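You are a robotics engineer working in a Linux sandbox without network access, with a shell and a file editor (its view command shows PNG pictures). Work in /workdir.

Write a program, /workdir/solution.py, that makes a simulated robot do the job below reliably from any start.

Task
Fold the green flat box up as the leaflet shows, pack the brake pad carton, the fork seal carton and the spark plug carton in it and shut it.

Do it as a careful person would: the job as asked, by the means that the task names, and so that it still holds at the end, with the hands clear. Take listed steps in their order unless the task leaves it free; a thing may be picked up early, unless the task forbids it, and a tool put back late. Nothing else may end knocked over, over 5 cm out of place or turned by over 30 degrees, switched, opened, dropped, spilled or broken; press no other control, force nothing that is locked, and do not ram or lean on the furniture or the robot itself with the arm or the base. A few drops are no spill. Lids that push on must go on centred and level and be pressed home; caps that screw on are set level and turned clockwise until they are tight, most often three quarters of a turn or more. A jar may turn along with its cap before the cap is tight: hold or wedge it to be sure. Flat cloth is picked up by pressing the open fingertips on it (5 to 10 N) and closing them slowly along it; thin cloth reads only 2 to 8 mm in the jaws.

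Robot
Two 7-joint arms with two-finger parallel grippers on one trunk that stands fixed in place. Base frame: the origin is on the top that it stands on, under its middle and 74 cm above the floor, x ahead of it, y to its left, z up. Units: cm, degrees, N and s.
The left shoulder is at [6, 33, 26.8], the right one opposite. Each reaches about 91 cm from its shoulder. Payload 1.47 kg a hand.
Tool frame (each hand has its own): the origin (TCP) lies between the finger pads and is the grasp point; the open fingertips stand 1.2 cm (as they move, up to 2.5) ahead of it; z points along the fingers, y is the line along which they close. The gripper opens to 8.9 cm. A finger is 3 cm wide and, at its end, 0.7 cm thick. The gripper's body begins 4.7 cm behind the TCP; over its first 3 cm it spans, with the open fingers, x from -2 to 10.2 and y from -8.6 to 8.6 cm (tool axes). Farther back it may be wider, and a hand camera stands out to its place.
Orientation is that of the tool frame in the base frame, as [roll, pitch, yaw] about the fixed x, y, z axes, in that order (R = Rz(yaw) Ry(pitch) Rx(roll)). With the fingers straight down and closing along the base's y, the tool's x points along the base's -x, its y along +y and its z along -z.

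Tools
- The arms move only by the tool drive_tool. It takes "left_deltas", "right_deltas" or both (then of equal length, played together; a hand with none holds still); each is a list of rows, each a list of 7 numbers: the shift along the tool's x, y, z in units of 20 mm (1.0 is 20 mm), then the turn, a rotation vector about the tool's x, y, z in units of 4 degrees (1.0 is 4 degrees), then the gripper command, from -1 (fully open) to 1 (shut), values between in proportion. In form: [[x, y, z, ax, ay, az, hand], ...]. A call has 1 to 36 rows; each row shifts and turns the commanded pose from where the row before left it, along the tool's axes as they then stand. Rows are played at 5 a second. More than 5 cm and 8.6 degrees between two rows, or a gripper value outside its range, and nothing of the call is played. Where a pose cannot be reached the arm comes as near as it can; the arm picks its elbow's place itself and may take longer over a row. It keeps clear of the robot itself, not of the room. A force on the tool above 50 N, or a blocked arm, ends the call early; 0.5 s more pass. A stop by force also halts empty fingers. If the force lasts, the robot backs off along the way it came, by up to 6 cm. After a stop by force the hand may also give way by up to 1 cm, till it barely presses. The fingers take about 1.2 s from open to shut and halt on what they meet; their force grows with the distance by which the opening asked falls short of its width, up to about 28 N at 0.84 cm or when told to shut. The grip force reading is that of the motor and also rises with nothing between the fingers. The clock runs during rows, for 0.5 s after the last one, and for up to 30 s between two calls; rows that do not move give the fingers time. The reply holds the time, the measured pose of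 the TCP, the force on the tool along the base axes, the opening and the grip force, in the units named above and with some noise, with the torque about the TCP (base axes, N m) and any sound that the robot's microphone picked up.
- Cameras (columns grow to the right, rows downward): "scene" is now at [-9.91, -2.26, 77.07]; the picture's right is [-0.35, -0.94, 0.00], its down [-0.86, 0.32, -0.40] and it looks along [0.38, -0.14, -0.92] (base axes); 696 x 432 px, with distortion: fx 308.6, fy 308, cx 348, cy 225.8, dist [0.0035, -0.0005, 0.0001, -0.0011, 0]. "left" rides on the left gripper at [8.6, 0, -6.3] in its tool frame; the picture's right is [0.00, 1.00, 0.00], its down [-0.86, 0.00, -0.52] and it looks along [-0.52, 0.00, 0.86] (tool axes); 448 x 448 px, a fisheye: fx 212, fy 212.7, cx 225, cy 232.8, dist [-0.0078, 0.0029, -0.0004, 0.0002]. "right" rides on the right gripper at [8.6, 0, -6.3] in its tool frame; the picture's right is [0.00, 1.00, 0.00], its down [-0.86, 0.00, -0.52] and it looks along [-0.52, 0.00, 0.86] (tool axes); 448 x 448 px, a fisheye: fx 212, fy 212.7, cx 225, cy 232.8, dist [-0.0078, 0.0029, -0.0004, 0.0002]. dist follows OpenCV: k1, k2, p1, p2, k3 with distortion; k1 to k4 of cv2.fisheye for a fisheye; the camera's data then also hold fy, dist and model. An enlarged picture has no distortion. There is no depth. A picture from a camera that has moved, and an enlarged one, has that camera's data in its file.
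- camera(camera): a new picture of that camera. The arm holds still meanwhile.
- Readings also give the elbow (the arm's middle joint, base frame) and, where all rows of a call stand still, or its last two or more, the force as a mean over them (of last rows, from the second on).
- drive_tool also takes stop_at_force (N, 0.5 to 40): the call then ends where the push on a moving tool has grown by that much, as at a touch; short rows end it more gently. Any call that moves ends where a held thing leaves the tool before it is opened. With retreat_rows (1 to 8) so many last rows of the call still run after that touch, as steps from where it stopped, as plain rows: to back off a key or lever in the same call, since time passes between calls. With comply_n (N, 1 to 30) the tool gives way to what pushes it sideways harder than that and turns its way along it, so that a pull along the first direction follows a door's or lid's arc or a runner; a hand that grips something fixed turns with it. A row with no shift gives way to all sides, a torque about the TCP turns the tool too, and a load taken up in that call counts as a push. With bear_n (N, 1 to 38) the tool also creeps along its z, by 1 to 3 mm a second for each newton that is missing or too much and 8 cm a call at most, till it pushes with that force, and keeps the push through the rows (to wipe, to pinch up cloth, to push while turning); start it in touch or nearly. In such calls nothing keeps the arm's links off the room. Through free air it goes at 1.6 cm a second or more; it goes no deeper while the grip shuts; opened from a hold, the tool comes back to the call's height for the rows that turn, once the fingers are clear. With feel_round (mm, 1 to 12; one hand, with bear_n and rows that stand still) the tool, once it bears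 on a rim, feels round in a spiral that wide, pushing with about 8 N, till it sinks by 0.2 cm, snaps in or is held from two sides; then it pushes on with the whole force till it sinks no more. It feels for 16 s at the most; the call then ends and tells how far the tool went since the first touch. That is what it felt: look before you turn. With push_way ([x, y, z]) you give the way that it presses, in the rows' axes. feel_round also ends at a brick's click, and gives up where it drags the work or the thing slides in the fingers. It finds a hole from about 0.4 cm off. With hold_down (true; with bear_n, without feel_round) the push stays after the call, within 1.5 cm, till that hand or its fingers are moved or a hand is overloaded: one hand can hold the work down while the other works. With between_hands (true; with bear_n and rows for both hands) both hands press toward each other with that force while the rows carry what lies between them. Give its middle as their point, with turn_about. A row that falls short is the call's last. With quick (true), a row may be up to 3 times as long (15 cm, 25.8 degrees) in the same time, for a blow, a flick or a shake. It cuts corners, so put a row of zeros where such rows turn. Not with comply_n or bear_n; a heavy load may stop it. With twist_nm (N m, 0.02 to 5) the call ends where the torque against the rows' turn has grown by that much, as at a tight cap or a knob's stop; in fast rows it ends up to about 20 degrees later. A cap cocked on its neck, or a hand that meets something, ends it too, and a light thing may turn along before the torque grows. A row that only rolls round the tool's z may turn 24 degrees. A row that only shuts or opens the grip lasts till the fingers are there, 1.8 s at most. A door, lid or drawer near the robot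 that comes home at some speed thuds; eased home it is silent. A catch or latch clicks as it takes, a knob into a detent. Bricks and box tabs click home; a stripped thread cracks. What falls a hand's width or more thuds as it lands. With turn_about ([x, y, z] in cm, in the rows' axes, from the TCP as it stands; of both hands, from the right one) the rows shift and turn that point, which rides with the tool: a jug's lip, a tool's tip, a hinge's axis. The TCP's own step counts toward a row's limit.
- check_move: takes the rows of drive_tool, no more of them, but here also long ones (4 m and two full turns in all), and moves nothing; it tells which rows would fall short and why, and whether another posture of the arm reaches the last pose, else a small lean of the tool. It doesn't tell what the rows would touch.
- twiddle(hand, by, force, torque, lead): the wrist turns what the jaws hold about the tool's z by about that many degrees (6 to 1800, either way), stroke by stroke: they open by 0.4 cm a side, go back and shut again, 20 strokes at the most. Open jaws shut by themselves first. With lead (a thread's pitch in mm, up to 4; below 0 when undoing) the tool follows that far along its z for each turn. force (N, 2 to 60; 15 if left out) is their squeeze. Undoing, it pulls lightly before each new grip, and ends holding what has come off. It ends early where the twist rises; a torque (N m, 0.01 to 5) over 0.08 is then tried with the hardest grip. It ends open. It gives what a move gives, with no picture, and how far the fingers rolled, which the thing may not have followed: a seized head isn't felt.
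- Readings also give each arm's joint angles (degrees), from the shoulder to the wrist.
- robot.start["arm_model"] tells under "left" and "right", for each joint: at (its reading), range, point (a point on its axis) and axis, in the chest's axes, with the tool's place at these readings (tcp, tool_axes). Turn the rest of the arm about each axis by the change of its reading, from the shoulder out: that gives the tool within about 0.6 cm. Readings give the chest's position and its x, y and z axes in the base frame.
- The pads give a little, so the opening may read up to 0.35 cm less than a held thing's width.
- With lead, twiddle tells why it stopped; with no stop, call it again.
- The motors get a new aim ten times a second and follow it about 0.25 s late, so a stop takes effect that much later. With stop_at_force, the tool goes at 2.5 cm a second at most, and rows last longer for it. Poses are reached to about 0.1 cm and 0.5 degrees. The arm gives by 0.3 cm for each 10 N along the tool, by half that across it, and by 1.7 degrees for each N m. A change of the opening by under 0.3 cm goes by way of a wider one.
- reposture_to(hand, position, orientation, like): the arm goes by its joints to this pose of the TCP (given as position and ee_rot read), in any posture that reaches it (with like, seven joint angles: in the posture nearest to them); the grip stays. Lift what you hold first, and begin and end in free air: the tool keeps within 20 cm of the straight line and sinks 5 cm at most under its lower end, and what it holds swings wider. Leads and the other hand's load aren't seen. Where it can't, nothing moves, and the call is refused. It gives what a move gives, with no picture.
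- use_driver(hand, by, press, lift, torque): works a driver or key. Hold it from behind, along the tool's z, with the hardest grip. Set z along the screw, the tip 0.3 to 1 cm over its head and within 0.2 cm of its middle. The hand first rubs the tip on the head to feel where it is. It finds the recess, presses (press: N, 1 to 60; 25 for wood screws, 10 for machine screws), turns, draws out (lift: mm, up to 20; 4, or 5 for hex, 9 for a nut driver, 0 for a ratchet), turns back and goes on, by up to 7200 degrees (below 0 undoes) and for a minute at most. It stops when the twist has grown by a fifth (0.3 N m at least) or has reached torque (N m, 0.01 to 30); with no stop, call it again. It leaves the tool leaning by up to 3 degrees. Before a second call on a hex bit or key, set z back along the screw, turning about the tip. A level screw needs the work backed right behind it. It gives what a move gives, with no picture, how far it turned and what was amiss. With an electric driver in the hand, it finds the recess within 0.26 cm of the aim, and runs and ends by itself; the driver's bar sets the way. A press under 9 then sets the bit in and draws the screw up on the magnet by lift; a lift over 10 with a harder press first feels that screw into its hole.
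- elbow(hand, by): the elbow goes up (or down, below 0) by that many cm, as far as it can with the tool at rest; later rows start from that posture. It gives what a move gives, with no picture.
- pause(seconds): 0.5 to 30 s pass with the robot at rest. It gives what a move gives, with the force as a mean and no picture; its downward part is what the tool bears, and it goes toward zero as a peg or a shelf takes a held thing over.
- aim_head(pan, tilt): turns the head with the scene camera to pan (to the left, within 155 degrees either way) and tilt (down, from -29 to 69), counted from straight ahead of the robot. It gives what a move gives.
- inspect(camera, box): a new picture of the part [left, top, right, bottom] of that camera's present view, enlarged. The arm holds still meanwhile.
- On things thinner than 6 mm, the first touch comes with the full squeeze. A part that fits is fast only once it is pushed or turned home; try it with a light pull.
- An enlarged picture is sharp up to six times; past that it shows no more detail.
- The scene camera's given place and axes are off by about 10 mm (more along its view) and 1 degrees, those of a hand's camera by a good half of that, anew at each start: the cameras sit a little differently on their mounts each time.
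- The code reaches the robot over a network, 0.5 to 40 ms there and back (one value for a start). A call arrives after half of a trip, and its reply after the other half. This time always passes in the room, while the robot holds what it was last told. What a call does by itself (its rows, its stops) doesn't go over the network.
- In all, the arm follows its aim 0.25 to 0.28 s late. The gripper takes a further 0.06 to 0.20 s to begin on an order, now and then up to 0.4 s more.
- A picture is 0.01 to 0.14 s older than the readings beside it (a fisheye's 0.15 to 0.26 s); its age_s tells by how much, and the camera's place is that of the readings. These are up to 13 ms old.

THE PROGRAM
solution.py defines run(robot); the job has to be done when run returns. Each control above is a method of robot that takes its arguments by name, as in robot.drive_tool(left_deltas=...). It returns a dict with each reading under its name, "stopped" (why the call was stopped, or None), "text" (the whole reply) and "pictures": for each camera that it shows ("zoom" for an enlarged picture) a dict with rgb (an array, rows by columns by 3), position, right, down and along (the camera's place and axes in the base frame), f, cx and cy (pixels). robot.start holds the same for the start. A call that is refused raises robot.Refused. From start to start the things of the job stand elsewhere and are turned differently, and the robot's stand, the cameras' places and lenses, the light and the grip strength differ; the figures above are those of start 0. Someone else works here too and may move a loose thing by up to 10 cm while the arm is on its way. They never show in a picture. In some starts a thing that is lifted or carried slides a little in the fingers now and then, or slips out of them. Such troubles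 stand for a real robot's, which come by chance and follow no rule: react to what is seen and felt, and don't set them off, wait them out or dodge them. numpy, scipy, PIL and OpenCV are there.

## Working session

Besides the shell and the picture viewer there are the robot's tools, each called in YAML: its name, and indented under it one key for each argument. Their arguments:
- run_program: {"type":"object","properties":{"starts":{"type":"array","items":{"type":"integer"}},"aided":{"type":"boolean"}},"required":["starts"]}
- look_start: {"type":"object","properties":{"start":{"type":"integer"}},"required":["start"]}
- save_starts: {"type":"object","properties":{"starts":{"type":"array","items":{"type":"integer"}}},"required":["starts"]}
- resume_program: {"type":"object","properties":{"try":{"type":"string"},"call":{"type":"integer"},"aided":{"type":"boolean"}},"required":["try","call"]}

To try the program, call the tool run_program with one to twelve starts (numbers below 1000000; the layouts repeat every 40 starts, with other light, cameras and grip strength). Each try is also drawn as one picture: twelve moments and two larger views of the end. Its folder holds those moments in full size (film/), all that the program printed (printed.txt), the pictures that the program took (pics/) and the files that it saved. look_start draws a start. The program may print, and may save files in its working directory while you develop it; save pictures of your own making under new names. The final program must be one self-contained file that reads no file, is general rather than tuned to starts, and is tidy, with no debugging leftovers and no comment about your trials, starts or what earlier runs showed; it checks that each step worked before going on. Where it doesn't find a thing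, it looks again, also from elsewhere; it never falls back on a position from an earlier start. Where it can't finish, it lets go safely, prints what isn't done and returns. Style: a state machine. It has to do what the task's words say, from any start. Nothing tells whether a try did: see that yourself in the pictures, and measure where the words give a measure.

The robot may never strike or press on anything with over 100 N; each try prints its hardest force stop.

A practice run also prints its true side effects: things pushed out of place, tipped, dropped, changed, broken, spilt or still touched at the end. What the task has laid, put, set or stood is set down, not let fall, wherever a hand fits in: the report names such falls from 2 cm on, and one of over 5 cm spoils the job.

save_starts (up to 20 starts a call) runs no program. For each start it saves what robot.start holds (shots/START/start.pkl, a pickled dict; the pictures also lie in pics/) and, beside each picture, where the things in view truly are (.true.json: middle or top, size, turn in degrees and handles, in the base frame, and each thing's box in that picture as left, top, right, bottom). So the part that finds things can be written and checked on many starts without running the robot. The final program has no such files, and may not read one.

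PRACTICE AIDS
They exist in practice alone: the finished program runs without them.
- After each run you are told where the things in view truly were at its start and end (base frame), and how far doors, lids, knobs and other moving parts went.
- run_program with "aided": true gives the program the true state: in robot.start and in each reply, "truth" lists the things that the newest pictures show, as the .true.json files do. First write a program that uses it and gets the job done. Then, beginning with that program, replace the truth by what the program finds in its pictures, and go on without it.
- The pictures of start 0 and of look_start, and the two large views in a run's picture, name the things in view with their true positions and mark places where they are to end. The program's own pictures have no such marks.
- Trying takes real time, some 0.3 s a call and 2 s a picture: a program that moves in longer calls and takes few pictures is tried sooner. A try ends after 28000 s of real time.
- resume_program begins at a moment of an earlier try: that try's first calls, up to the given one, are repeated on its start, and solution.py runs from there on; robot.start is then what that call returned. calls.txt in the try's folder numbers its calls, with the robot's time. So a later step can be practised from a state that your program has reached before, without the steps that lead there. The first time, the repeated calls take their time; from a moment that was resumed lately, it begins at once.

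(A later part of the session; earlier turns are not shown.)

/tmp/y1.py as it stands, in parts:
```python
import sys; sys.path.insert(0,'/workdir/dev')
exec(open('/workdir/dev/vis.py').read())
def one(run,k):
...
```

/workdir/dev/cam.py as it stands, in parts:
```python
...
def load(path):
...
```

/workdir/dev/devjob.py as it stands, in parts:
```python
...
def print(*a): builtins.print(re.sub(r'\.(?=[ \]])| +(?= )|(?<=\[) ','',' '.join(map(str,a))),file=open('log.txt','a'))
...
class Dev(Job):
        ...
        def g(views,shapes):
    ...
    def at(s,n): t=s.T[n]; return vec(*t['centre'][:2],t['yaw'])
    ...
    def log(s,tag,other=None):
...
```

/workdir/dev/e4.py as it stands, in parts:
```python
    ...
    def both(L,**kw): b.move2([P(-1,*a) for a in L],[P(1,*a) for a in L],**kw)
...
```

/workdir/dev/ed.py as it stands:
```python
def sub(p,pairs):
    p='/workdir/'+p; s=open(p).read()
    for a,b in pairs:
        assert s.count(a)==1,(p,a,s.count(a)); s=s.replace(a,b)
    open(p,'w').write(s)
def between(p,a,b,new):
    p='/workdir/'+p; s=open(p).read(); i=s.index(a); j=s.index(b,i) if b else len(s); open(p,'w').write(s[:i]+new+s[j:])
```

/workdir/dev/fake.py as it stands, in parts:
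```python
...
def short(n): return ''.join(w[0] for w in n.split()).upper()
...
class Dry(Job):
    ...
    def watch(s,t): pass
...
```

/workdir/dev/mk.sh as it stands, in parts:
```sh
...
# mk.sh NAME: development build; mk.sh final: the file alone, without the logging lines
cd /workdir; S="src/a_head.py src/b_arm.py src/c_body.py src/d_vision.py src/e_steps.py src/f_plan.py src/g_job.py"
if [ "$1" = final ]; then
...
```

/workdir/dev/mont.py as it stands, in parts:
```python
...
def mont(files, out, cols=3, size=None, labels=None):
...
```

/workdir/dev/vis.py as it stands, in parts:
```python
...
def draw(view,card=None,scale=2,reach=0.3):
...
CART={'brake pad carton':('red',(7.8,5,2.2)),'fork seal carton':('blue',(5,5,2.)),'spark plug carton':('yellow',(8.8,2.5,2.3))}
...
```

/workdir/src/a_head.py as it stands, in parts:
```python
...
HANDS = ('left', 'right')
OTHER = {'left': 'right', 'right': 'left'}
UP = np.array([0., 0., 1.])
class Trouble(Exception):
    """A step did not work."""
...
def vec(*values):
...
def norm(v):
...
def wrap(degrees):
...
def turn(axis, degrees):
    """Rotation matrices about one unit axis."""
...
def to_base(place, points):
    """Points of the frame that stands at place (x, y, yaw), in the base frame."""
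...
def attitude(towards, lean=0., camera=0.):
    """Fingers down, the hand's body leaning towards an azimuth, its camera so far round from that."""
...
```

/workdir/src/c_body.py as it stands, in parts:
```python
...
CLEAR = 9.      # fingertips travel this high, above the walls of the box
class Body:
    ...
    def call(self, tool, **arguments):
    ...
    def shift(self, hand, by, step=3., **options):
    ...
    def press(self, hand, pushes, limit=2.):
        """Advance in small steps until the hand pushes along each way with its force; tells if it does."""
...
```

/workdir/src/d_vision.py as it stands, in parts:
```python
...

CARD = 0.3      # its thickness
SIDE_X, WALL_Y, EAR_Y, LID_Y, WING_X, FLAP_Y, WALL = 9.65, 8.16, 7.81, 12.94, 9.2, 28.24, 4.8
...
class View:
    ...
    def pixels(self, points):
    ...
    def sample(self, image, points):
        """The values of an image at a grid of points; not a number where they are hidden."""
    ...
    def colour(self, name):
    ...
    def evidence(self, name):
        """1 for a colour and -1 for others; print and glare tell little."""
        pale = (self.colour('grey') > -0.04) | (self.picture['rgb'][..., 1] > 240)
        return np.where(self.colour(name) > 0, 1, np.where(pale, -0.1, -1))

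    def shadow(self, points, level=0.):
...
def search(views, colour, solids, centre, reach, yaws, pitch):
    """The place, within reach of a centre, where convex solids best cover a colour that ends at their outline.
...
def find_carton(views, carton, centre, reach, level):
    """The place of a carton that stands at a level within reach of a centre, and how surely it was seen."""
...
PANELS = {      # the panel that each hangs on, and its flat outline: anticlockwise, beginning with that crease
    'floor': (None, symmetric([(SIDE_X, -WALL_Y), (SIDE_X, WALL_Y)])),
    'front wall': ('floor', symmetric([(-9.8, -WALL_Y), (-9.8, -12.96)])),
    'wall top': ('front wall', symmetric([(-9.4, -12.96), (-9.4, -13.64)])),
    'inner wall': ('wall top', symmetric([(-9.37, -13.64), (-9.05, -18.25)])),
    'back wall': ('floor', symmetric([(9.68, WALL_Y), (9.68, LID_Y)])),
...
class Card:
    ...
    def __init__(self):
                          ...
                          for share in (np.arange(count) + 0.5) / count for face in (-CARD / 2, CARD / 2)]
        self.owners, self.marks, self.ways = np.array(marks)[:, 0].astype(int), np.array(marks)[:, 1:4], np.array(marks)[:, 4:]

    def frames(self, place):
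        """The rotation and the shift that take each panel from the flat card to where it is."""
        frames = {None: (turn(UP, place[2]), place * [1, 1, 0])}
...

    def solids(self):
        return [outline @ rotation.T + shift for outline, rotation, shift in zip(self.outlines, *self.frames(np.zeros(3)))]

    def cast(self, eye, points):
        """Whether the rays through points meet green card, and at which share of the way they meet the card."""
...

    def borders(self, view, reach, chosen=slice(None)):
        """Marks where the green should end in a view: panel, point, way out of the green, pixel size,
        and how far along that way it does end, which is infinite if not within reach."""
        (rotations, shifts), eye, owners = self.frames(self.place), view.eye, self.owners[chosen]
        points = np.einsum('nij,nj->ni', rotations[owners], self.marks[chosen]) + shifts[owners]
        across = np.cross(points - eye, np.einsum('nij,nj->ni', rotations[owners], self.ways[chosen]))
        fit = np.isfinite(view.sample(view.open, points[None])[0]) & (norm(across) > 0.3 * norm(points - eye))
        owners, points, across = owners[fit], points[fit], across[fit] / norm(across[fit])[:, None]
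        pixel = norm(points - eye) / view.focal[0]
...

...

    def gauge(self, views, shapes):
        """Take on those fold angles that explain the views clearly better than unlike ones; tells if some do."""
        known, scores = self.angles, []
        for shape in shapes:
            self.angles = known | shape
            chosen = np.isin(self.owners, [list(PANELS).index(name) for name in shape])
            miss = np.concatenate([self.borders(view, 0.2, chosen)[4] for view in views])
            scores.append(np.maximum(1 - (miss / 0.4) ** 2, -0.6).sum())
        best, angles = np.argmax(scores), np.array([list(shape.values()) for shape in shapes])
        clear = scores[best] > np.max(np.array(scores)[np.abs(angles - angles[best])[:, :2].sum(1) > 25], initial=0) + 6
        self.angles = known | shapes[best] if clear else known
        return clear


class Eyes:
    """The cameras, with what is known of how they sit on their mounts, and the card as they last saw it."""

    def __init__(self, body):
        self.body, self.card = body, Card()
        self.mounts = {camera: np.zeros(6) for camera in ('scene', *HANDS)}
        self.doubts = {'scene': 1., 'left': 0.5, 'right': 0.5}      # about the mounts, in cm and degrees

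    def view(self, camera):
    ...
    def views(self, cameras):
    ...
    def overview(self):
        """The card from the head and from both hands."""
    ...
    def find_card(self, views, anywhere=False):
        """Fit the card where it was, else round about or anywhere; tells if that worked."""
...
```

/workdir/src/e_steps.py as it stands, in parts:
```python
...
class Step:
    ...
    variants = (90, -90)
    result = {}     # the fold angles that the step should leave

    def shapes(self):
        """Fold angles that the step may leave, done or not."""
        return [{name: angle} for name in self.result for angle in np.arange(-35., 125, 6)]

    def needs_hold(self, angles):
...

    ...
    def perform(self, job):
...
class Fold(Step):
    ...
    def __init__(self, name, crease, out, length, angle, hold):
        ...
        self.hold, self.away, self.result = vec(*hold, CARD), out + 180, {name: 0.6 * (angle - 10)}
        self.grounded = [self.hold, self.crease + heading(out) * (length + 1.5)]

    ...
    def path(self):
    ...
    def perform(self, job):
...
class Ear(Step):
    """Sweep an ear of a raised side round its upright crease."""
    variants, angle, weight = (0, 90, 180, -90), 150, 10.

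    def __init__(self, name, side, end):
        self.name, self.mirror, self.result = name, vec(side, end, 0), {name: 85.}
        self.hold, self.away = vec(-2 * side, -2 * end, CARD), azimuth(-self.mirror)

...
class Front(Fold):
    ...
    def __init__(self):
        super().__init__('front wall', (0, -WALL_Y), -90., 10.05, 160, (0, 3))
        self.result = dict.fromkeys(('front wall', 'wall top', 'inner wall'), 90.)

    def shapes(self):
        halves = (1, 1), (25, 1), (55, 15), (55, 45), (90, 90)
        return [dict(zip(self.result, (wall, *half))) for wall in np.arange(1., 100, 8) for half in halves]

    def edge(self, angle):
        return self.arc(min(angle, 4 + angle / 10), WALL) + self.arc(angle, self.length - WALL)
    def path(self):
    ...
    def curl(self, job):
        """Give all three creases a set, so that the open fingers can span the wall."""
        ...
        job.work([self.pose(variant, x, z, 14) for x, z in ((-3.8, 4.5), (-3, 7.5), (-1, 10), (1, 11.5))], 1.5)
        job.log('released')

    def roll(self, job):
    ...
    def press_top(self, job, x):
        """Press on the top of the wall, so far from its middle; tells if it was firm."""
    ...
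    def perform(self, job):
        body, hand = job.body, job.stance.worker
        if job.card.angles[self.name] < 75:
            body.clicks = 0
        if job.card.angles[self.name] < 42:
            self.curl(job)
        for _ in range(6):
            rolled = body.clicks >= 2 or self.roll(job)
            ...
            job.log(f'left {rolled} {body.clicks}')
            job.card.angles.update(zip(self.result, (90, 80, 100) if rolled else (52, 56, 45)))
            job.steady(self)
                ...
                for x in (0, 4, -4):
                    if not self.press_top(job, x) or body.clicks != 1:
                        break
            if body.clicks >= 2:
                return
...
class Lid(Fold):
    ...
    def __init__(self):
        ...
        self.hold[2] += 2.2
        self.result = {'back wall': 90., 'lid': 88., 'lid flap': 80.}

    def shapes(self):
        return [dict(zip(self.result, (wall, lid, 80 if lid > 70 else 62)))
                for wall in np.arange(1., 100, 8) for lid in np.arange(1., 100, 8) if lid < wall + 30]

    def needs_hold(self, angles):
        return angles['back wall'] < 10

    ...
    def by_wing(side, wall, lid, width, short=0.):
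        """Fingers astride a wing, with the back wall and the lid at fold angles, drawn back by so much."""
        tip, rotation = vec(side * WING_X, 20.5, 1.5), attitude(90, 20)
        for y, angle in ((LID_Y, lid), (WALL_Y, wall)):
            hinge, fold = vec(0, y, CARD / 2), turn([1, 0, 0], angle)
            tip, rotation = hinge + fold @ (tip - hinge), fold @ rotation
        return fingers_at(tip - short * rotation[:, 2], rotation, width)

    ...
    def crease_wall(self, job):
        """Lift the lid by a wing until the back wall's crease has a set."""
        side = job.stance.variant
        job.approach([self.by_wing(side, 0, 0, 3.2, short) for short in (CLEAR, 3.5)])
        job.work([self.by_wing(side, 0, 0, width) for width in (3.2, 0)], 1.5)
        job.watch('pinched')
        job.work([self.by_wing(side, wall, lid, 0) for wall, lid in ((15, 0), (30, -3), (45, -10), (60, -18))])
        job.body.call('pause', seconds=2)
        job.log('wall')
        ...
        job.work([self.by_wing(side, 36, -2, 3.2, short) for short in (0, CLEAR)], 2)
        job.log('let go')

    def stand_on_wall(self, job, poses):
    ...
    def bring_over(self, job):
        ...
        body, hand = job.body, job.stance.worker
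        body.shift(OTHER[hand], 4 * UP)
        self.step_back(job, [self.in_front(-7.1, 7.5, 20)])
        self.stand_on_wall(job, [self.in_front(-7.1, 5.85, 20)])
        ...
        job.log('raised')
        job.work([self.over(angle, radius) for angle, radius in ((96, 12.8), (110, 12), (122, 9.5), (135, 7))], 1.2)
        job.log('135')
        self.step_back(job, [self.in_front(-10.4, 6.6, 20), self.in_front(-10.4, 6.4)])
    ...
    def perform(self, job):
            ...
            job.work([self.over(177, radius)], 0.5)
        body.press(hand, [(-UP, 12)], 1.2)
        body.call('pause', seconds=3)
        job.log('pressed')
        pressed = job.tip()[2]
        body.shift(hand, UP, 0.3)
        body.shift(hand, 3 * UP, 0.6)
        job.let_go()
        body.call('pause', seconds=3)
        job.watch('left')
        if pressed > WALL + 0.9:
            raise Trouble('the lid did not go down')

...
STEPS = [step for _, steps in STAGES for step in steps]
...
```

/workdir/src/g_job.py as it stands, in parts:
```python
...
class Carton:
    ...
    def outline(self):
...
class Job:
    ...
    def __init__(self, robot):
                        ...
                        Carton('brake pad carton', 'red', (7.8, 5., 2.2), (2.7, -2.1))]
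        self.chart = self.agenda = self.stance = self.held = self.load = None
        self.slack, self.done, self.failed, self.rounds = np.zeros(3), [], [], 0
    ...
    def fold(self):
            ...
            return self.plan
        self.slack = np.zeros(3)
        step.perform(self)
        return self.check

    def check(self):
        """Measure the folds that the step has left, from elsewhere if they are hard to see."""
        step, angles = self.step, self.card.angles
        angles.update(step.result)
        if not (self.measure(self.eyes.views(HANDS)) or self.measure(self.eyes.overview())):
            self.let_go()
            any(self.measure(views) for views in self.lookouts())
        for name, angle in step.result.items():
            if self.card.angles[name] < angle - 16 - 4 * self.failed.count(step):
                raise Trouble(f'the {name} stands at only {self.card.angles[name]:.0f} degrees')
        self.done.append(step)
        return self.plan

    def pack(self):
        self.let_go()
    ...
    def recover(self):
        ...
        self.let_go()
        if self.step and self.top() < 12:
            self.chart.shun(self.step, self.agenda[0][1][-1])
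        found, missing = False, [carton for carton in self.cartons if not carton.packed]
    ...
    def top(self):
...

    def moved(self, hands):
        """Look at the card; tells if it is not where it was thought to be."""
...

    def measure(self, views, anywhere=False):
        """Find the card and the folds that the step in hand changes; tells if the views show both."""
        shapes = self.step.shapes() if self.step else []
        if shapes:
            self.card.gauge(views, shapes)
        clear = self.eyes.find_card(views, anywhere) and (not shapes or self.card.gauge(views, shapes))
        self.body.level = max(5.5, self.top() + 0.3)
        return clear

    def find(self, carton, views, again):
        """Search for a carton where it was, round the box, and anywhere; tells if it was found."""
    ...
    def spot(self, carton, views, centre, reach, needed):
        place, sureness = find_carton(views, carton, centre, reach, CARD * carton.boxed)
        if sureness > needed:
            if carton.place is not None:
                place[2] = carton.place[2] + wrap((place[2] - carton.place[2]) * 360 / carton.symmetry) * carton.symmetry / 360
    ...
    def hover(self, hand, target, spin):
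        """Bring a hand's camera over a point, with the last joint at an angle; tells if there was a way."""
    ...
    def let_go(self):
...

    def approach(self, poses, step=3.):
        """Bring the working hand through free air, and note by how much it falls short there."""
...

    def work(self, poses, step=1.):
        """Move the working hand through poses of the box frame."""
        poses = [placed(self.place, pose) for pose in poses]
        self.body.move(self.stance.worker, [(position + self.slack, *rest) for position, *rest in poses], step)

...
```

```bash
cd /workdir; export OMP_NUM_THREADS=1 OPENBLAS_NUM_THREADS=1; cp -r src old/src_0500; cat > /tmp/e2.py <<'E'
import sys; sys.path.insert(0,'/workdir/dev')
from ed import *
between('src/d_vision.py','    def gauge(','class Eyes','''    def gauge(self, views, shapes):
        """Take on those fold angles that explain the views clearly better than unlike ones; tells if some do."""
        known, scores, spots = self.angles, [], []
        chosen = self.moves[:, [list(PANELS).index(name) for name in shapes[0]]].any(1)[self.owners]
        for shape in shapes:
            self.angles = known | shape
            spots.append(self.folded(self.spots)[chosen])
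        spots = np.random.default_rng(0).choice(np.concatenate(spots), 300)
        greens = [np.nan_to_num(view.sample(np.float32(view.evidence('green')), spots[None])[0]) for view in views]
        for shape in shapes:
            self.angles = known | shape
            miss = np.concatenate([self.borders(view, 0.2, chosen)[4] for view in views])
            covered = sum(green @ self.cast(view.eye, spots)[0] for view, green in zip(views, greens))
            scores.append(np.maximum(1 - (miss / 0.4) ** 2, -0.6).sum() + AREA * covered)
        best, angles = np.argmax(scores), np.array([list(shape.values()) for shape in shapes])
        clear = scores[best] > np.max(np.array(scores)[np.abs(angles - angles[best])[:, :2].sum(1) > 25], initial=-np.inf) + 8
        self.angles = known | shapes[best] if clear else known
        self.scores = scores
        return clear


''')
sub('src/d_vision.py',[("""np.array(marks)[:, 1:4], np.array(marks)[:, 4:]
""","""np.array(marks)[:, 1:4], np.array(marks)[:, 4:]
        middles = np.array([outline.mean(0) for outline in self.outlines])[self.owners]
        self.spots = middles + (self.marks - middles) * np.random.default_rng(0).uniform(0.2, 0.95, (len(marks), 1))
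"""),("""    def solids(self):""","""    def folded(self, points):
        \"\"\"Points of the flat card, one for each mark, where the folds and the card's place take them.\"\"\"
        rotations, shifts = self.frames(self.place)
        return np.einsum('nij,nj->ni', rotations[self.owners], points) + shifts[self.owners]

    def solids(self):"""),("CARD = 0.3 ","AREA = 0.5\nCARD = 0.3 ")])
E
python /tmp/e2.py
cat > /tmp/y2.py <<'E'
import sys,re; sys.path.insert(0,'/workdir/dev')
exec(open('/tmp/y1.py').read().split("if __name__")[0]); exec(open('/workdir/src/e_steps.py').read())
def cases(run):
    step=None; last=None; out=[]
    for l in open(f'/workdir/runs/{run}/log.txt'):
        m=re.search(r'== \w+ ([a-z ]+?) \[',l)
        if m: step=next(s for s in STEPS if s.name==m[1])
        m=re.search(r'fit#(\d+) n(\d)',l)
        if m: last=(int(m[1]),int(m[2]))
        elif l.startswith(' gauge') and last: out.append((step,*last)); last=None
        else: last=None
    return out
if __name__=='__main__':
  for run in sys.argv[1:]:
    o=''
    cs=[c for c in cases(run) if c[0].name!='front wall']
    if run.endswith('start2'): cs=cs[:4]+cs[-4:]
    for step,k,n in cs:
        D=[one(run,j) for j in range(k-n,k)]; d=D[-1]; V=[x['view'] for x in D]
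        e=Eyes(None); e.mounts={x['name']:x['view'].mount for x in D}
        for x in D: x['view'].mount=e.mounts[x['name']]
        e.doubts={'scene':1.} if 'scene' in e.mounts else {}
        c=e.card; c.place=d['place']; c.angles=dict(d['angles']); sh=step.shapes(); t=time.time()
        a=c.gauge(V,sh); f=e.find_card(V); b=c.gauge(V,sh); names=list(sh[0])[:2]
        bad=any(abs(c.angles[m]-d['tangles'][m])>9 for m in names)
        o+=' '+'/'.join(f"{short(m)}{c.angles[m]-d['tangles'][m]:+.0f}" for m in names)+('' if b else '?')+('' if f else 'X')+(f'!#{k}n{n}' if bad and b else '')
    print(run,o,f'{time.time()-t:.1f}s',flush=True)
E
(python /tmp/y2.py 064_start{0,23,7,9,15} > /tmp/g1.txt 2>&1 &); python /tmp/y2.py 064_start{27,12,8,2,3}; sleep 5; cat /tmp/g1.txt
```

```text
064_start27  LS-1 RS+0 LBE+2 RBE-2 LFE+2 RFE+2 LLW+0 RLW+1 LF+2 BW+1/L-5 7.9s
064_start12  LS-1 RS+1 LFE-4 LBE-4 LBE-4 LBE-4 LBE-4 LBE-82!#76n6 RBE+0 RFE+1 LBE-2 LF-3 LLW+1 RLW+0 1.2s
064_start8  RS-0 LS-1 LFE+1 RBE-2 RFE+0 LBE+2 RLW+0 LLW+3 LF+2 BW+10/L-14!#147n2 10.6s
064_start2  RS+1 RS-5 RS+1 RS-5 RS+91!#265n6 LS+1 LS+1 RS+91!#293n6 4.2s
064_start3  RS+1 RS+0 LS-1 LFE-2 RBE-2 RFE+2 LBE+2 LLW+2 RLW+2 LF+3 BW+56/L-57!#136n6 BW+0/L-50!#142n6 BW+10/L-8!#150n2 BW+10/L-8!#153n3 14.0s
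064_start0  LS-2 RS+1 LFE+1 RBE+1 RFE+2 LBE+1 LLW-4 RLW+1 LF+3 BW+2/L-6 7.7s
064_start23  RS-1 LS-2 LFE+8 LFE+2 LFE+2 RBE+2 RFE+3 LBE-1 LLW+2 1.4s
064_start7  LS-1 RS-2 LFE-1 RFE+2 RFE+2 RFE-2 LBE+2 RBE-1 LLW-3 RLW+2 LF+1 BW+9/L-14!#145n2 10.8s
064_start9  LS+1 LS-1 RS+0 RFE+3 RBE+1 LFE+2 LBE+1 RLW-3 LLW+2 LF+1 1.3s
064_start15  RS-2 LS-1 LFE+0 RFE+2 LBE+0 RBE+0 LF-1 LLW+2 RLW+3 BW+8/L-13!#128n2 7.9s
```

```bash
cd /workdir; export OMP_NUM_THREADS=1 OPENBLAS_NUM_THREADS=1; cat > /tmp/y3.py <<'E'
exec(open('/tmp/y2.py').read().split("if __name__=='__main__':\n  for")[0])
ims=[];L=[]
for a in sys.argv[1:]:
    r,k=a.split(':'); run=r if '_' in r else '064_start'+r; step,k,n=next(c for c in cases(run) if c[1]==int(k))
    D=[one(run,j) for j in range(k-n,k)]; d=D[-1]; V=[x['view'] for x in D]
    e=Eyes(None); e.mounts={x['name']:x['view'].mount for x in D}
    for x in D: x['view'].mount=e.mounts[x['name']]
    e.doubts={'scene':1.} if 'scene' in e.mounts else {}
    c=e.card; c.place=d['place']; c.angles=dict(d['angles']); sh=step.shapes()
    print(a,{short(m):(round(c.angles[m]),d['tangles'][m]) for m in PANELS if c.angles[m] or d['tangles'][m]})
    a=c.gauge(V,sh); f=e.find_card(V); b=c.gauge(V,sh); print(np.round(c.scores).astype(int)[:30],max(c.scores),[round(c.angles[m]) for m in sh[0]])
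    for v in V:
        p=v.pixels(to_base(c.place,vec(0,6,2))); 
        if not(0<p[0]<v.open.shape[1] and 0<p[1]<v.open.shape[0]): continue
        h=150 if v.fisheye else 75; s=2*150/h/1.5; im=draw(v,c,s); ims.append(im.crop([int(s*x) for x in(p[0]-h,p[1]-h,p[0]+h,p[1]+h)])); L.append(f'{r}:{k}')
mont(ims,'view/a.png',5,labels=L)
E
python /tmp/y3.py 12:76 2:265 3:136
```

```text
12:76 {'WT': (0, 0.4), 'RS': (85, 84.2), 'RFE': (-8, -7.4), 'RBE': (-7, -7.4), 'RLW': (0, 0.2), 'LS': (85, 82.1), 'LFE': (84, 82.9), 'LBE': (1, 82.6), 'LLW': (0, 0.1)}
[473 477 481 493 518 542 572 548 544 547 543 540 540 543 544 543 550 550 551 551 548 546 539 543 542 549 549] 571.5231723359619 [1]
2:265 {'RS': (1, 0.0), 'RFE': (0, -0.0), 'RBE': (0, 0.0), 'LS': (2, 0.0), 'LFE': (2, -0.0), 'LBE': (-1, 0.0)}
[ 62 121 163 219 280 380 391 285 235 232 223 204 153 156 158 160 176 227 236 249 295 430 384 239 203 143  84] 429.88611375977956 [91]
3:136 {'FW': (90, 89.4), 'WT': (90, 86.3), 'IW': (90, 92.8), 'BW': (0, 16.8), 'L': (0, 90.3), 'LF': (59, 61.2), 'RS': (88, 89.1), 'RFE': (85, 89.6), 'RBE': (82, 94.3), 'RLW': (94, 91.0), 'LS': (92, 89.1), 'LFE': (86, 89.6), 'LBE': (76, 93.1), 'LLW': (96, 95.1)}
[-98 -77 -84 -67 -89 -73 -70 -61 -68 -69 -67 -59 -67 -80 -85 -69 -65 -67 -80 -83 -73 -44 -68 -72 -85 -91 -86 -33   1  -6] 171.80834505920845 [73, 33, 62]
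```

View /workdir/view/a.png

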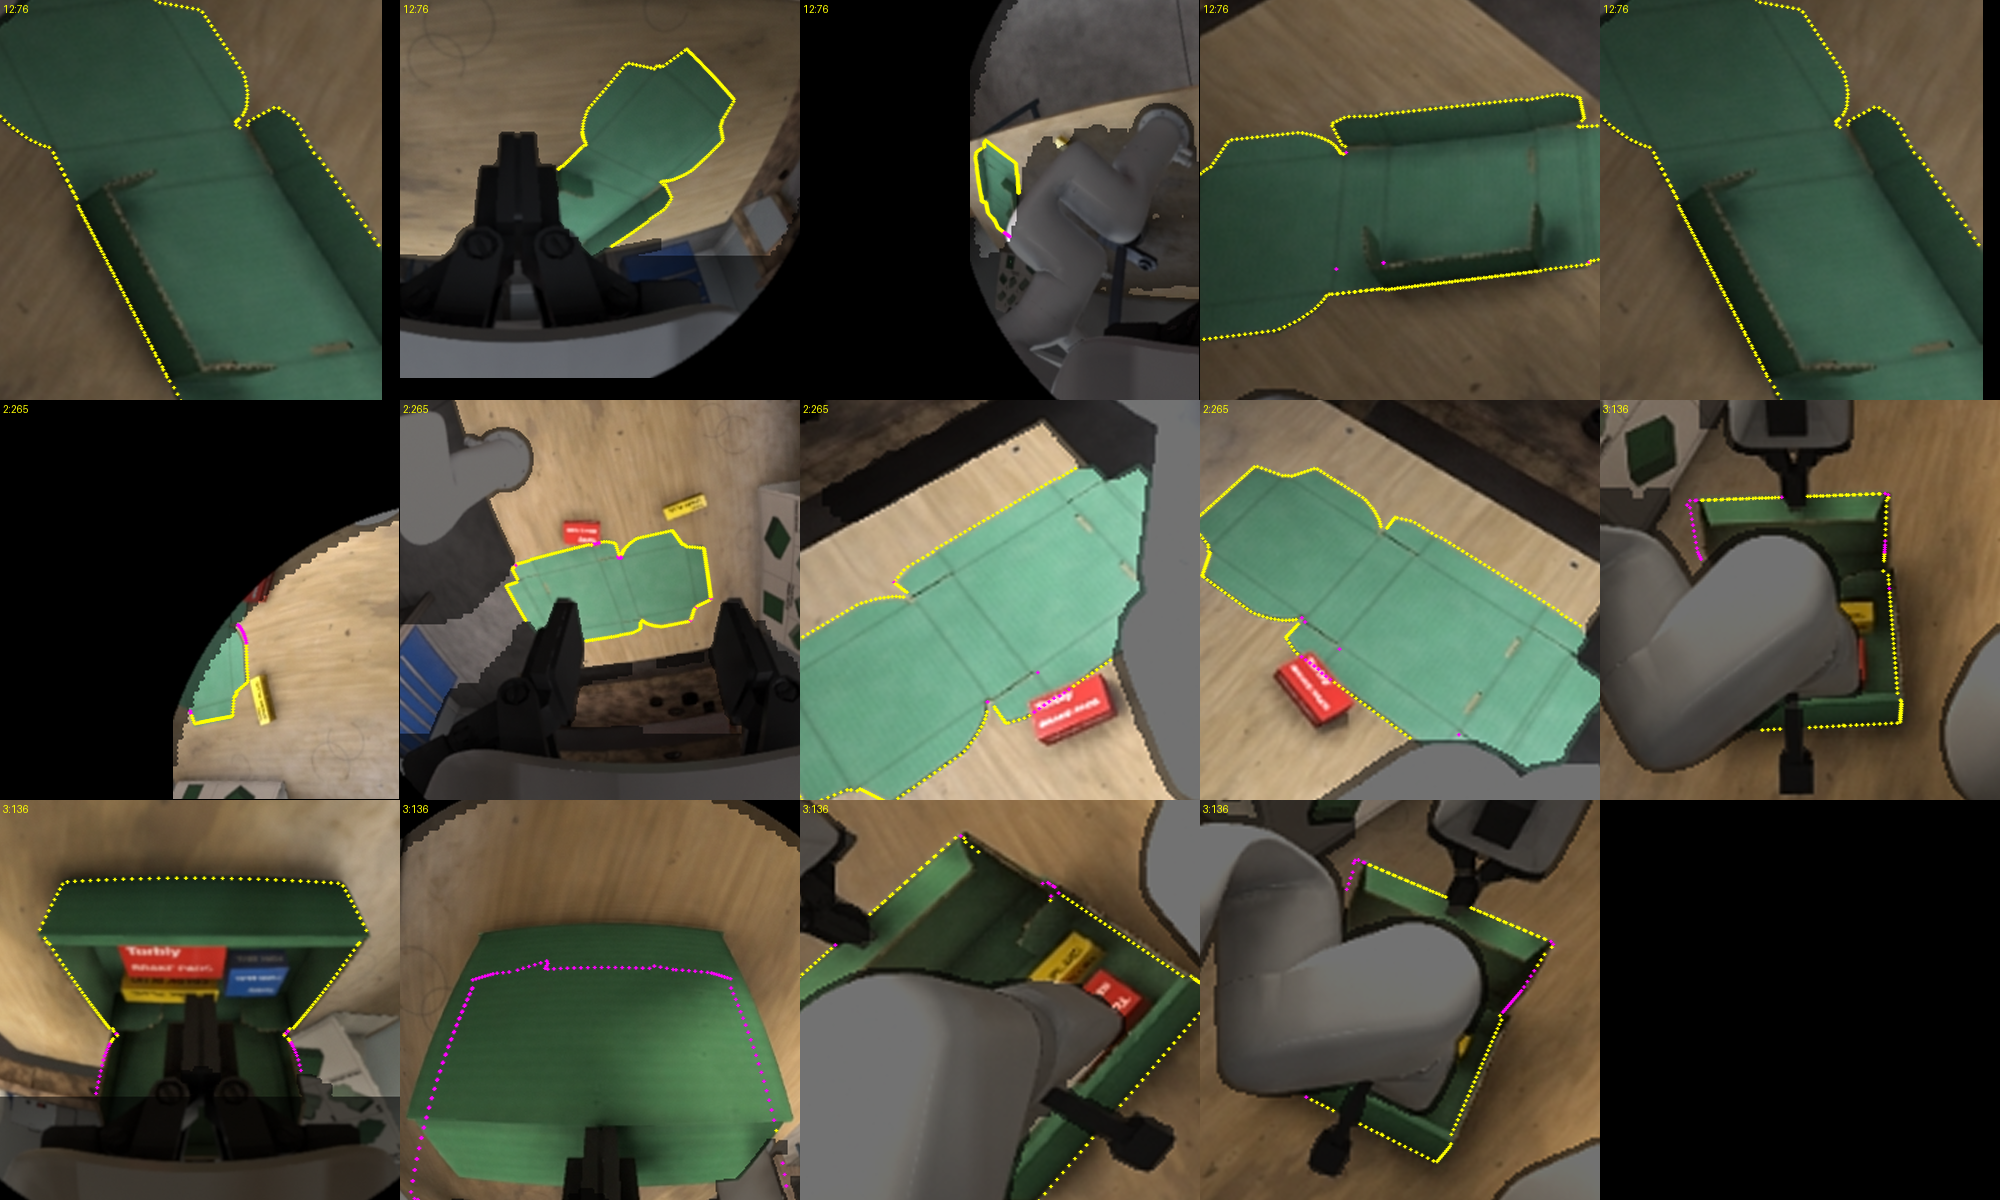

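```bash
cd /workdir; export OMP_NUM_THREADS=1 OPENBLAS_NUM_THREADS=1; cat > /tmp/y4.py <<'E'
exec(open('/tmp/y2.py').read().split("if __name__=='__main__':\n  for")[0])
def allcases(run):
    step=None; out={}
    for l in open(f'/workdir/runs/{run}/log.txt'):
        m=re.search(r'== (\w+) ([a-z ]+?) \[',l)
        if m: step=next(s for s in STEPS if s.name==m[2]); state=m[1]
        m=re.search(r'fit#(\d+) n(\d) q(\S+)',l)
        if m and step and step.result and step.name!='front wall' and float(m[3])>0.5 and (state=='fold' or int(m[2])>2): out[int(m[1])]=(step,int(m[1]),int(m[2]))
    return list(out.values())
R=[]
for run in sys.argv[1:]:
    cs=allcases(run); keep=[]; post={c[1] for c in cases(run)}
    if run.endswith('start2'): cs=cs[:3]+cs[-5:]
    else: cs=[c for i,c in enumerate(cs) if c[1] in post or i%3==0]
    for step,k,n in cs:
        D=[one(run,j) for j in range(k-n,k)]; d=D[-1]; V=[x['view'] for x in D]
        e=Eyes(None); e.mounts={x['name']:x['view'].mount for x in D}
        for x in D: x['view'].mount=e.mounts[x['name']]
        e.doubts={'scene':1.} if 'scene' in e.mounts else {}
        c=e.card; c.place=d['place']; sh=step.shapes(); c.angles=dict(d['angles'])|{m:d['tangles'][m] for m in sh[0]}
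        if not e.find_card(V): continue
        known=c.angles; chosen=c.moves[:,[list(PANELS).index(m) for m in sh[0]]].any(1)[c.owners]; spots=[]
        for s in sh: c.angles=known|s; spots.append(c.folded(c.spots)[chosen])
        spots=np.random.default_rng(0).choice(np.concatenate(spots),300)
        G=[np.nan_to_num(v.sample(np.float32(v.evidence('green')),spots[None])[0]) for v in V]; F=[]
        for s in sh:
            c.angles=known|s; B=[c.borders(v,0.2) for v in V]; miss=np.concatenate([b[4] for b in B]); px=np.concatenate([b[3] for b in B])
            F.append((len(miss),np.maximum(1-(miss/0.4)**2,0).sum(),np.maximum(1-(miss/0.4)**2,-0.6).sum(),sum(g@c.cast(v.eye,spots)[0] for v,g in zip(V,G))))
        R.append((run[9:],k,n,step.name,np.array([list(s.values())[:2] for s in sh]),[d['tangles'][m] for m in sh[0]][:2],np.array(F),k in post))
pickle.dump(R,open(f'/tmp/gs_{sys.argv[1]}.pkl','wb'))
E
time ( (python /tmp/y4.py 064_start{0,23,7,9,15} > /tmp/g1.txt 2>&1 &); python /tmp/y4.py 064_start{27,12,8,2,3}); sleep 20; cat /tmp/g1.txt
cat > /tmp/y5.py <<'E'
import pickle,glob,numpy as np
R=sum((pickle.load(open(f,'rb')) for f in glob.glob('/tmp/gs_*.pkl')),[]); print(len(R))
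for bias in (0,0.3,0.5,0.7,0.85):
  for A in (0.25,0.5,1,2):
    wrong=[];mar=[]
    for run,k,n,name,ang,true,F,post in R:
        s=F[:,1]-bias*F[:,0]+A*F[:,3] if bias else F[:,2]+A*F[:,3]; b=s.argmax(); m=s[b]-s[np.abs(ang-ang[b]).sum(1)>25].max()
        if np.abs(ang[b]-true).max()>15: wrong.append((round(m),run,k,''.join(w[0] for w in name.split())))
        elif post: mar.append(m)
    print(bias,A,'right post',len(mar),np.percentile(mar,[2,5,10,25]).round(),sorted(wrong)[::-1][:6],len(wrong))
E
python /tmp/y5.py | cut -c1-230
```

```text
158
0 0.25 right post 102 [17. 26. 29. 48.] [(132, '3', 142, 'l'), (50, '15', 23, 'rs'), (34, '2', 265, 'rs'), (24, '12', 76, 'lbe'), (7, '2', 293, 'rs')] 5
0 0.5 right post 101 [22. 27. 38. 57.] [(133, '3', 142, 'l'), (56, '15', 23, 'rs'), (37, '2', 265, 'rs'), (16, '12', 76, 'lbe'), (10, '2', 293, 'rs'), (1, '2', 35, 'rs')] 6
0 1 right post 99 [25. 35. 47. 73.] [(136, '3', 142, 'l'), (66, '15', 23, 'rs'), (44, '2', 265, 'rs'), (42, '3', 150, 'l'), (17, '2', 293, 'rs'), (8, '2', 35, 'rs')] 8
0 2 right post 100 [24. 30. 61. 94.] [(140, '3', 142, 'l'), (86, '15', 23, 'rs'), (58, '2', 265, 'rs'), (44, '3', 150, 'l'), (31, '2', 293, 'rs'), (19, '2', 35, 'rs')] 7
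0.3 0.25 right post 101 [14. 16. 22. 34.] [(79, '3', 142, 'l'), (31, '3', 150, 'l'), (26, '15', 23, 'rs'), (22, '2', 265, 'rs'), (15, '12', 76, 'lbe'), (4, '2', 35, 'rs')] 6
0.3 0.5 right post 101 [13. 18. 27. 41.] [(80, '3', 142, 'l'), (32, '3', 150, 'l'), (31, '15', 23, 'rs'), (25, '2', 265, 'rs'), (7, '12', 76, 'lbe'), (6, '2', 35, 'rs')] 6
0.3 1 right post 101 [10. 18. 33. 52.] [(82, '3', 142, 'l'), (41, '15', 23, 'rs'), (32, '3', 150, 'l'), (32, '2', 265, 'rs'), (12, '2', 35, 'rs'), (5, '2', 293, 'rs')] 6
0.3 2 right post 99 [11. 22. 46. 77.] [(96, '15', 97, 'lf'), (87, '3', 142, 'l'), (61, '15', 23, 'rs'), (46, '2', 265, 'rs'), (34, '3', 150, 'l'), (22, '2', 35, 'rs')] 8
0.5 0.25 right post 101 [11. 15. 20. 32.] [(80, '3', 142, 'l'), (33, '15', 23, 'rs'), (30, '3', 150, 'l'), (25, '2', 265, 'rs'), (8, '12', 76, 'lbe'), (5, '2', 35, 'rs')] 6
0.5 0.5 right post 100 [11. 20. 26. 41.] [(81, '3', 142, 'l'), (38, '15', 23, 'rs'), (31, '3', 150, 'l'), (28, '2', 265, 'rs'), (8, '2', 35, 'rs'), (1, '2', 293, 'rs')] 7
0.5 1 right post 100 [ 9. 20. 32. 52.] [(83, '3', 142, 'l'), (48, '15', 23, 'rs'), (35, '2', 265, 'rs'), (31, '3', 150, 'l'), (13, '2', 35, 'rs'), (8, '2', 293, 'rs')] 7
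0.5 2 right post 99 [ 8. 21. 42. 74.] [(90, '15', 97, 'lf'), (88, '3', 142, 'l'), (68, '15', 23, 'rs'), (49, '2', 265, 'rs'), (33, '3', 150, 'l'), (24, '2', 35, 'rs')] 8
0.7 0.25 right post 100 [ 8. 10. 19. 30.] [(79, '3', 142, 'l'), (39, '15', 23, 'rs'), (29, '3', 150, 'l'), (28, '2', 265, 'rs'), (6, '2', 35, 'rs'), (2, '12', 76, 'lbe')] 7
0.7 0.5 right post 101 [ 7. 13. 21. 35.] [(80, '3', 142, 'l'), (44, '15', 23, 'rs'), (31, '2', 265, 'rs'), (30, '3', 150, 'l'), (9, '2', 35, 'rs'), (5, '2', 293, 'rs')] 6
0.7 1 right post 100 [ 6. 20. 25. 49.] [(82, '3', 142, 'l'), (54, '15', 23, 'rs'), (38, '2', 265, 'rs'), (30, '3', 150, 'l'), (14, '2', 35, 'rs'), (12, '2', 293, 'rs')] 7
0.7 2 right post 99 [16. 22. 37. 70.] [(86, '3', 142, 'l'), (74, '15', 23, 'rs'), (52, '2', 265, 'rs'), (32, '3', 150, 'l'), (26, '2', 293, 'rs'), (25, '2', 35, 'rs')] 8
0.85 0.25 right post 101 [ 3.  6. 14. 28.] [(78, '3', 142, 'l'), (44, '15', 23, 'rs'), (30, '2', 265, 'rs'), (28, '3', 150, 'l'), (7, '2', 35, 'rs'), (4, '2', 293, 'rs')] 6
0.85 0.5 right post 100 [ 6.  9. 20. 35.] [(79, '3', 142, 'l'), (49, '15', 23, 'rs'), (34, '2', 265, 'rs'), (29, '3', 150, 'l'), (10, '2', 35, 'rs'), (8, '2', 293, 'rs')] 7
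0.85 1 right post 100 [ 4. 13. 21. 46.] [(81, '3', 142, 'l'), (59, '15', 23, 'rs'), (41, '2', 265, 'rs'), (30, '3', 150, 'l'), (15, '2', 293, 'rs'), (15, '2', 35, 'rs')] 7
0.85 2 right post 98 [14. 20. 31. 63.] [(101, '23', 38, 'ls'), (85, '3', 142, 'l'), (79, '15', 23, 'rs'), (54, '2', 265, 'rs'), (31, '3', 150, 'l'), (29, '2', 293, 'rs')] 9
real	7m3.772s
user	5m51.349s
sys	0m57.092s
```

```bash
cd /workdir; export OMP_NUM_THREADS=1 OPENBLAS_NUM_THREADS=1; cat > /tmp/e3.py <<'E'
import sys; sys.path.insert(0,'/workdir/dev')
from ed import *
sub('src/d_vision.py',[("AREA = 0.5\n",""),("        self.scores = scores\n",""),
("""            miss = np.concatenate([self.borders(view, 0.2, chosen)[4] for view in views])
""","""            miss = np.concatenate([self.borders(view, 0.2)[4] for view in views])
"""),
("np.maximum(1 - (miss / 0.4) ** 2, -0.6).sum() + AREA * covered","np.maximum(1 - (miss / 0.3) ** 2, -1).sum() + covered"),
("initial=-np.inf) + 8","initial=-np.inf) + 16"),
("def borders(self, view, reach, chosen=slice(None)):","def borders(self, view, reach):"),
("""        (rotations, shifts), eye, owners = self.frames(self.place), view.eye, self.owners[chosen]
        points = np.einsum('nij,nj->ni', rotations[owners], self.marks[chosen]) + shifts[owners]
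        across = np.cross(points - eye, np.einsum('nij,nj->ni', rotations[owners], self.ways[chosen]))
""","""        eye, points = view.eye, self.folded(self.marks)
        across = np.cross(points - eye, self.folded(self.marks + self.ways) - points)
"""),("owners, points, across = owners[fit], points[fit], across[fit]","owners, points, across = self.owners[fit], points[fit], across[fit]"),
('''        """1 for a colour and -1 for others; print and glare tell little."""
        pale = (self.colour('grey') > -0.04) | (self.picture['rgb'][..., 1] > 240)
        return np.where(self.colour(name) > 0, 1, np.where(pale, -0.1, -1))
''','''        """1 for a colour and -1 for others; print tells little, and the glossy cartons glare more than the table."""
        rgb = self.picture['rgb']
        return np.select([self.colour(name) > 0, rgb.min(2) > 240, (self.colour('grey') > -0.04) | (rgb[..., 1] > 240)],
                         [1, GLARE, -0.1], -1)
'''),("CARD = 0.3 ","GLARE = 0.4\nCARD = 0.3 ")])
sub('src/e_steps.py',[
("""    result = {}     # the fold angles that the step should leave
""","""    result = {}     # the fold angles that the step should leave
    enough = None   # the least progress that has to be seen afterwards

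    def progress(self, angles):
        return angles[self.name]
"""),
("""        self.grounded = [self.hold""","""        self.enough = self.result[name] - 16
        self.grounded = [self.hold"""),
('''    variants, angle, weight = (0, 90, 180, -90), 150, 10.

    def __init__(self, name, side, end):
        self.name, self.mirror, self.result = name, vec(side, end, 0), {name: 85.}
''','''    variants, weight = (0, 90, 180, -90), 10.

    def __init__(self, name, side, end):
        self.name, self.mirror = name, vec(side, end, 0)
        self.angle, self.enough = (164, 82) if end > 0 else (150, 69)   # a back ear that sticks out jams the back wall
        self.result = {name: 0.61 * (self.angle - 10)}
'''),
("""        self.result = dict.fromkeys(('front wall', 'wall top', 'inner wall'), 90.)

    def shapes(self):
        halves = (1, 1), (25, 1), (55, 15), (55, 45), (90, 90)
        return [dict(zip(self.result, (wall, *half))) for wall in np.arange(1., 100, 8) for half in halves]
""","""        self.result = dict.fromkeys(('front wall', 'wall top', 'inner wall'), 90.)
        self.enough = None      # the tabs are heard and the wall is felt

    def shapes(self):
        raised = itertools.product((1, 12, 26, 44, 52), (1, 20, 55), (1, 36, 52))
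        return [dict(zip(self.result, shape)) for shape in (*raised, (90, 78, 101), (90, 90, 90)) if shape[2] < shape[1] + 1]
"""),
("""        job.log('released')
""","""        job.card.angles.update(zip(self.result, (52, 55, 45)))
        job.log('released')
"""),
("""        if job.card.angles[self.name] < 75:
            body.clicks = 0
        if job.card.angles[self.name] < 42:
            self.curl(job)
""","""        if job.card.angles[self.name] < 38 and not body.clicks:
            self.curl(job)
"""),
("(90, 80, 100) if rolled else (52, 56, 45)","(90, 78, 101) if rolled else (52, 55, 45)"),
("""                    if not self.press_top(job, x) or body.clicks != 1:
                        break
""","""                    if not self.press_top(job, x):
                        body.clicks = 0
                    if body.clicks != 1:
                        break
"""),
("""        self.result = {'back wall': 90., 'lid': 88., 'lid flap': 80.}
""","""        self.result, self.enough = {'back wall': 90., 'lid': 88., 'lid flap': 80.}, 172

    def progress(self, angles):
        return angles['back wall'] + angles['lid']
"""),
("""                for wall in np.arange(1., 100, 8) for lid in np.arange(1., 100, 8) if lid < wall + 30]
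""","""                for wall in np.arange(1., 95, 8) for lid in np.arange(1., 95, 8) if lid < max(wall + 30, 60)]
"""),
("return angles['back wall'] < 10","return angles['back wall'] < min(10 + angles['lid'], 30)"),
("""        tip, rotation = vec(side * WING_X, 20.5, 1.5), attitude(90, 20)
        for y, angle in ((LID_Y, lid), (WALL_Y, wall)):
            hinge, fold = vec(0, y, CARD / 2), turn([1, 0, 0], angle)
            tip, rotation = hinge + fold @ (tip - hinge), fold @ rotation
""","""        tip, rotation = vec(side * WING_X, 20.5, 1.5), attitude(90, 20 - min(wall + lid, 42))
        for y, angle in ((LID_Y, lid), (WALL_Y, wall)):
            hinge = vec(0, y, CARD / 2)
            tip = hinge + turn([1, 0, 0], angle) @ (tip - hinge)
"""),
("""        side = job.stance.variant
        job.approach([self.by_wing(side, 0, 0, 3.2, short) for short in (CLEAR, 3.5)])
        job.work([self.by_wing(side, 0, 0, width) for width in (3.2, 0)], 1.5)
        job.watch('pinched')
        job.work([self.by_wing(side, wall, lid, 0) for wall, lid in ((15, 0), (30, -3), (45, -10), (60, -18))])
""","""        side, start = job.stance.variant, vec(job.card.angles['back wall'], job.card.angles['lid'])
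        job.approach([self.by_wing(side, *start, 3.2, short) for short in (CLEAR, 3.5)])
        job.work([self.by_wing(side, *start, width) for width in (3.2, 0)], 1.5)
        job.watch('pinched')
        job.work([self.by_wing(side, *start * (1 - wall / 60) + (wall, lid), 0)
                  for wall, lid in ((15, 0), (30, -3), (45, -10), (60, -18))])
"""),
("""        job.log('let go')
""","""        job.card.angles.update({'back wall': 16., 'lid': -1.})
        job.log('let go')
"""),
("""        body.shift(OTHER[hand], 4 * UP)
""","""        body.level = 19.
        body.shift(OTHER[hand], 4 * UP)
"""),
("""((96, 12.8), (110, 12), (122, 9.5), (135, 7))], 1.2)
""","""((96, 12.8), (110, 12), (122, 9.5), (135, 7))], 0.5,
                 stop_at_force=20)
"""),
("""        body.press(hand, [(-UP, 12)], 1.2)
        body.call('pause', seconds=3)
        job.log('pressed')
        pressed = job.tip()[2]
""","""        firm = body.press(hand, [(-UP, 12)], 1.2) and job.tip()[2] < WALL + 0.9
        body.call('pause', seconds=3)
        job.log('pressed')
"""),
("""        job.let_go()
        body.call('pause', seconds=3)
        job.watch('left')
        if pressed > WALL + 0.9:
""","""        body.level = 10.
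        job.let_go()
        body.call('pause', seconds=3)
        job.watch('left')
        if not firm:
"""),
])
sub('src/g_job.py',[
("self.chart = self.agenda = self.stance = self.held = self.load = None","self.chart = self.agenda = self.stance = self.begun = self.held = self.load = None"),
("""        self.slack = np.zeros(3)
        step.perform(self)""","""        self.begun, self.slack = step, np.zeros(3)
        step.perform(self)"""),
("        if self.step and self.top() < 12:\n","        if self.step and self.failed.count(self.step) > 1 and self.top() < 12:\n"),
("""    def moved(self, hands):""",'''    def looks(self):
        """Views of the card: with the hands where they are, and then from above it."""
        yield self.eyes.views(HANDS)
        yield self.eyes.overview()
        self.let_go()
        for spin, hand in itertools.product((0, 110, -110), HANDS):
            if self.hover(hand, to_base(self.place, vec(0, 5, 0)), spin):
                yield self.eyes.views([hand])

    def moved(self, hands):'''),
("""        if sureness > needed:
            if carton.place""","""        if carton.place is not None and norm((place - carton.place)[:2]) < 1.5:
            needed /= 3
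        if sureness > needed:
            if carton.place"""),
("def approach(self, poses, step=3.):","def approach(self, poses, step=2.):"),
("""    def work(self, poses, step=1.):""","""    def work(self, poses, step=1., **options):"""),
("for position, *rest in poses], step)","for position, *rest in poses], step, **options)"),
])
between('src/g_job.py','    def check(self):','    def pack(','''    def check(self):
        """Measure the folds that the step has left, from elsewhere if they are hard to see."""
        step = self.step
        self.card.angles.update(step.result)
        if step.enough:
            any(self.measure(views) for views in self.looks())
            progress = step.progress(self.card.angles)
            if progress < step.enough - 4 * min(self.failed.count(step), 2):
                raise Trouble(f'the {step.name} is folded by only {progress:.0f} degrees')
        self.done.append(step)
        self.begun = None
        return self.plan

''')
between('src/g_job.py','    def measure(','    def find(','''    def measure(self, views, anywhere=False):
        """Find the card and the folds of the step that is begun; tells if the views show both."""
        clear = self.eyes.find_card(views, anywhere)
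        if self.begun:
            gauged = self.card.gauge(views, self.begun.shapes())
            clear = self.eyes.find_card(views, anywhere) and gauged
        self.body.level = max(5.5, self.top() + 0.3)
        return clear

''')
E
python /tmp/e3.py; python - <<'E'
exec(open('/workdir/src/a_head.py').read())
print(np.abs(turn([1,0,0],30)@attitude(90,20)-attitude(90,-10)).max())
E
cat > /tmp/y6.py <<'E'
import sys; sys.path.insert(0,'/workdir/dev')
exec(open('/tmp/y1.py').read().split("if __name__")[0])
from types import SimpleNamespace as NS
rng=np.random.default_rng(0); out=[]
for run in sys.argv[1:]:
    n=0
    for f in sorted(glob.glob(f'/workdir/runs/{run}/shot*.pkl')):
        k=int(f[-7:-4]); raw=pickle.load(open(f,'rb')); (name,p),=raw['pictures'].items()
        if name=='scene' or n>14: continue
        for t in raw['now']:
            if t['name'] in CART and t['centre'][2]<1.6 and norm(np.array(t['centre'][:2])-raw['reading'][name+'_position'][:2])<3 and raw['reading'][name+'_gripper_width']>3:
                v=one(run,k)['view']; col,size=CART[t['name']]; c=NS(colour=col,size=size,symmetry=90 if size[0]==size[1] else 180); r=[]; n+=1
                for g in (-0.1,0.4):
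                    GLARE=g; pl,q=find_carton([v],c,at(t)+[1,1,0],13,t['centre'][2]-size[2]/2); r+=[q,norm((pl-at(t))[:2]),abs(wrap((pl[2]-t['yaw'])*360/c.symmetry)*c.symmetry/360)]
                out.append(r)
                if r[0]<0.6 or abs(r[0]-r[3])>0.05: print(run[9:],k,col,np.round(r,2))
print(len(out),np.percentile(out,[5,50,95],axis=0).round(2))
E
(python /tmp/y6.py 064_start{0,23,7,9,15} > /tmp/g1.txt 2>&1 &); python /tmp/y6.py 064_start{27,12,8,2,3}; sleep 10; cat /tmp/g1.txt
```

```text
1.1102230246251565e-16
27 7 blue [0.51 0.28 1.   0.91 0.28 1.  ]
27 15 red [0.76 0.   1.   0.92 0.12 1.  ]
12 10 yellow [0.59 0.56 1.   0.79 0.45 1.  ]
12 11 yellow [ 0.26  0.88 11.    0.55  0.45  3.  ]
2 12 blue [0.46 0.73 0.   0.75 0.73 0.  ]
2 16 yellow [0.17 0.35 1.   0.65 0.35 1.  ]
2 18 yellow [0.18 0.4  3.   0.6  0.35 1.  ]
2 35 yellow [0.17 0.25 3.   0.46 0.25 3.  ]
2 37 yellow [0.21 0.25 3.   0.62 0.28 1.  ]
2 54 yellow [0.21 0.25 3.   0.65 0.28 1.  ]
2 55 yellow [ 0.2   7.69 23.    0.66  0.28  1.  ]
2 57 yellow [0.21 0.25 3.   0.52 0.38 1.  ]
2 58 yellow [ 0.2   7.96 19.    0.55  0.28  1.  ]
2 60 yellow [0.21 0.25 3.   0.64 0.28 1.  ]
3 12 yellow [0.56 0.28 1.   0.56 0.28 1.  ]
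3 13 yellow [0.53 0.28 1.   0.53 0.28 1.  ]
3 15 yellow [0.58 0.25 2.   0.58 0.25 2.  ]
3 16 red [0.51 0.56 1.   0.53 0.56 1.  ]
3 17 red [0.2  0.56 2.   0.47 0.45 1.  ]
3 19 red [0.55 0.56 1.   0.55 0.56 1.  ]
3 24 red [0.47 0.64 1.   0.55 0.64 1.  ]
3 25 red [0.22 0.64 1.   0.45 0.64 1.  ]
75 [[0.2  0.   0.   0.52 0.   0.  ]
 [0.89 0.25 0.   0.91 0.25 0.  ]
 [0.98 0.77 3.   0.98 0.66 2.  ]]
0 95 blue [0.53 0.18 2.   0.54 0.18 2.  ]
23 13 yellow [0.5  0.25 0.   0.5  0.25 0.  ]
15 114 yellow [0.47 0.12 2.   0.5  0.12 2.  ]
65 [[0.62 0.   0.   0.62 0.   0.  ]
 [0.96 0.18 0.   0.96 0.18 0.  ]
 [0.99 0.91 2.   0.99 0.91 2.  ]]
```

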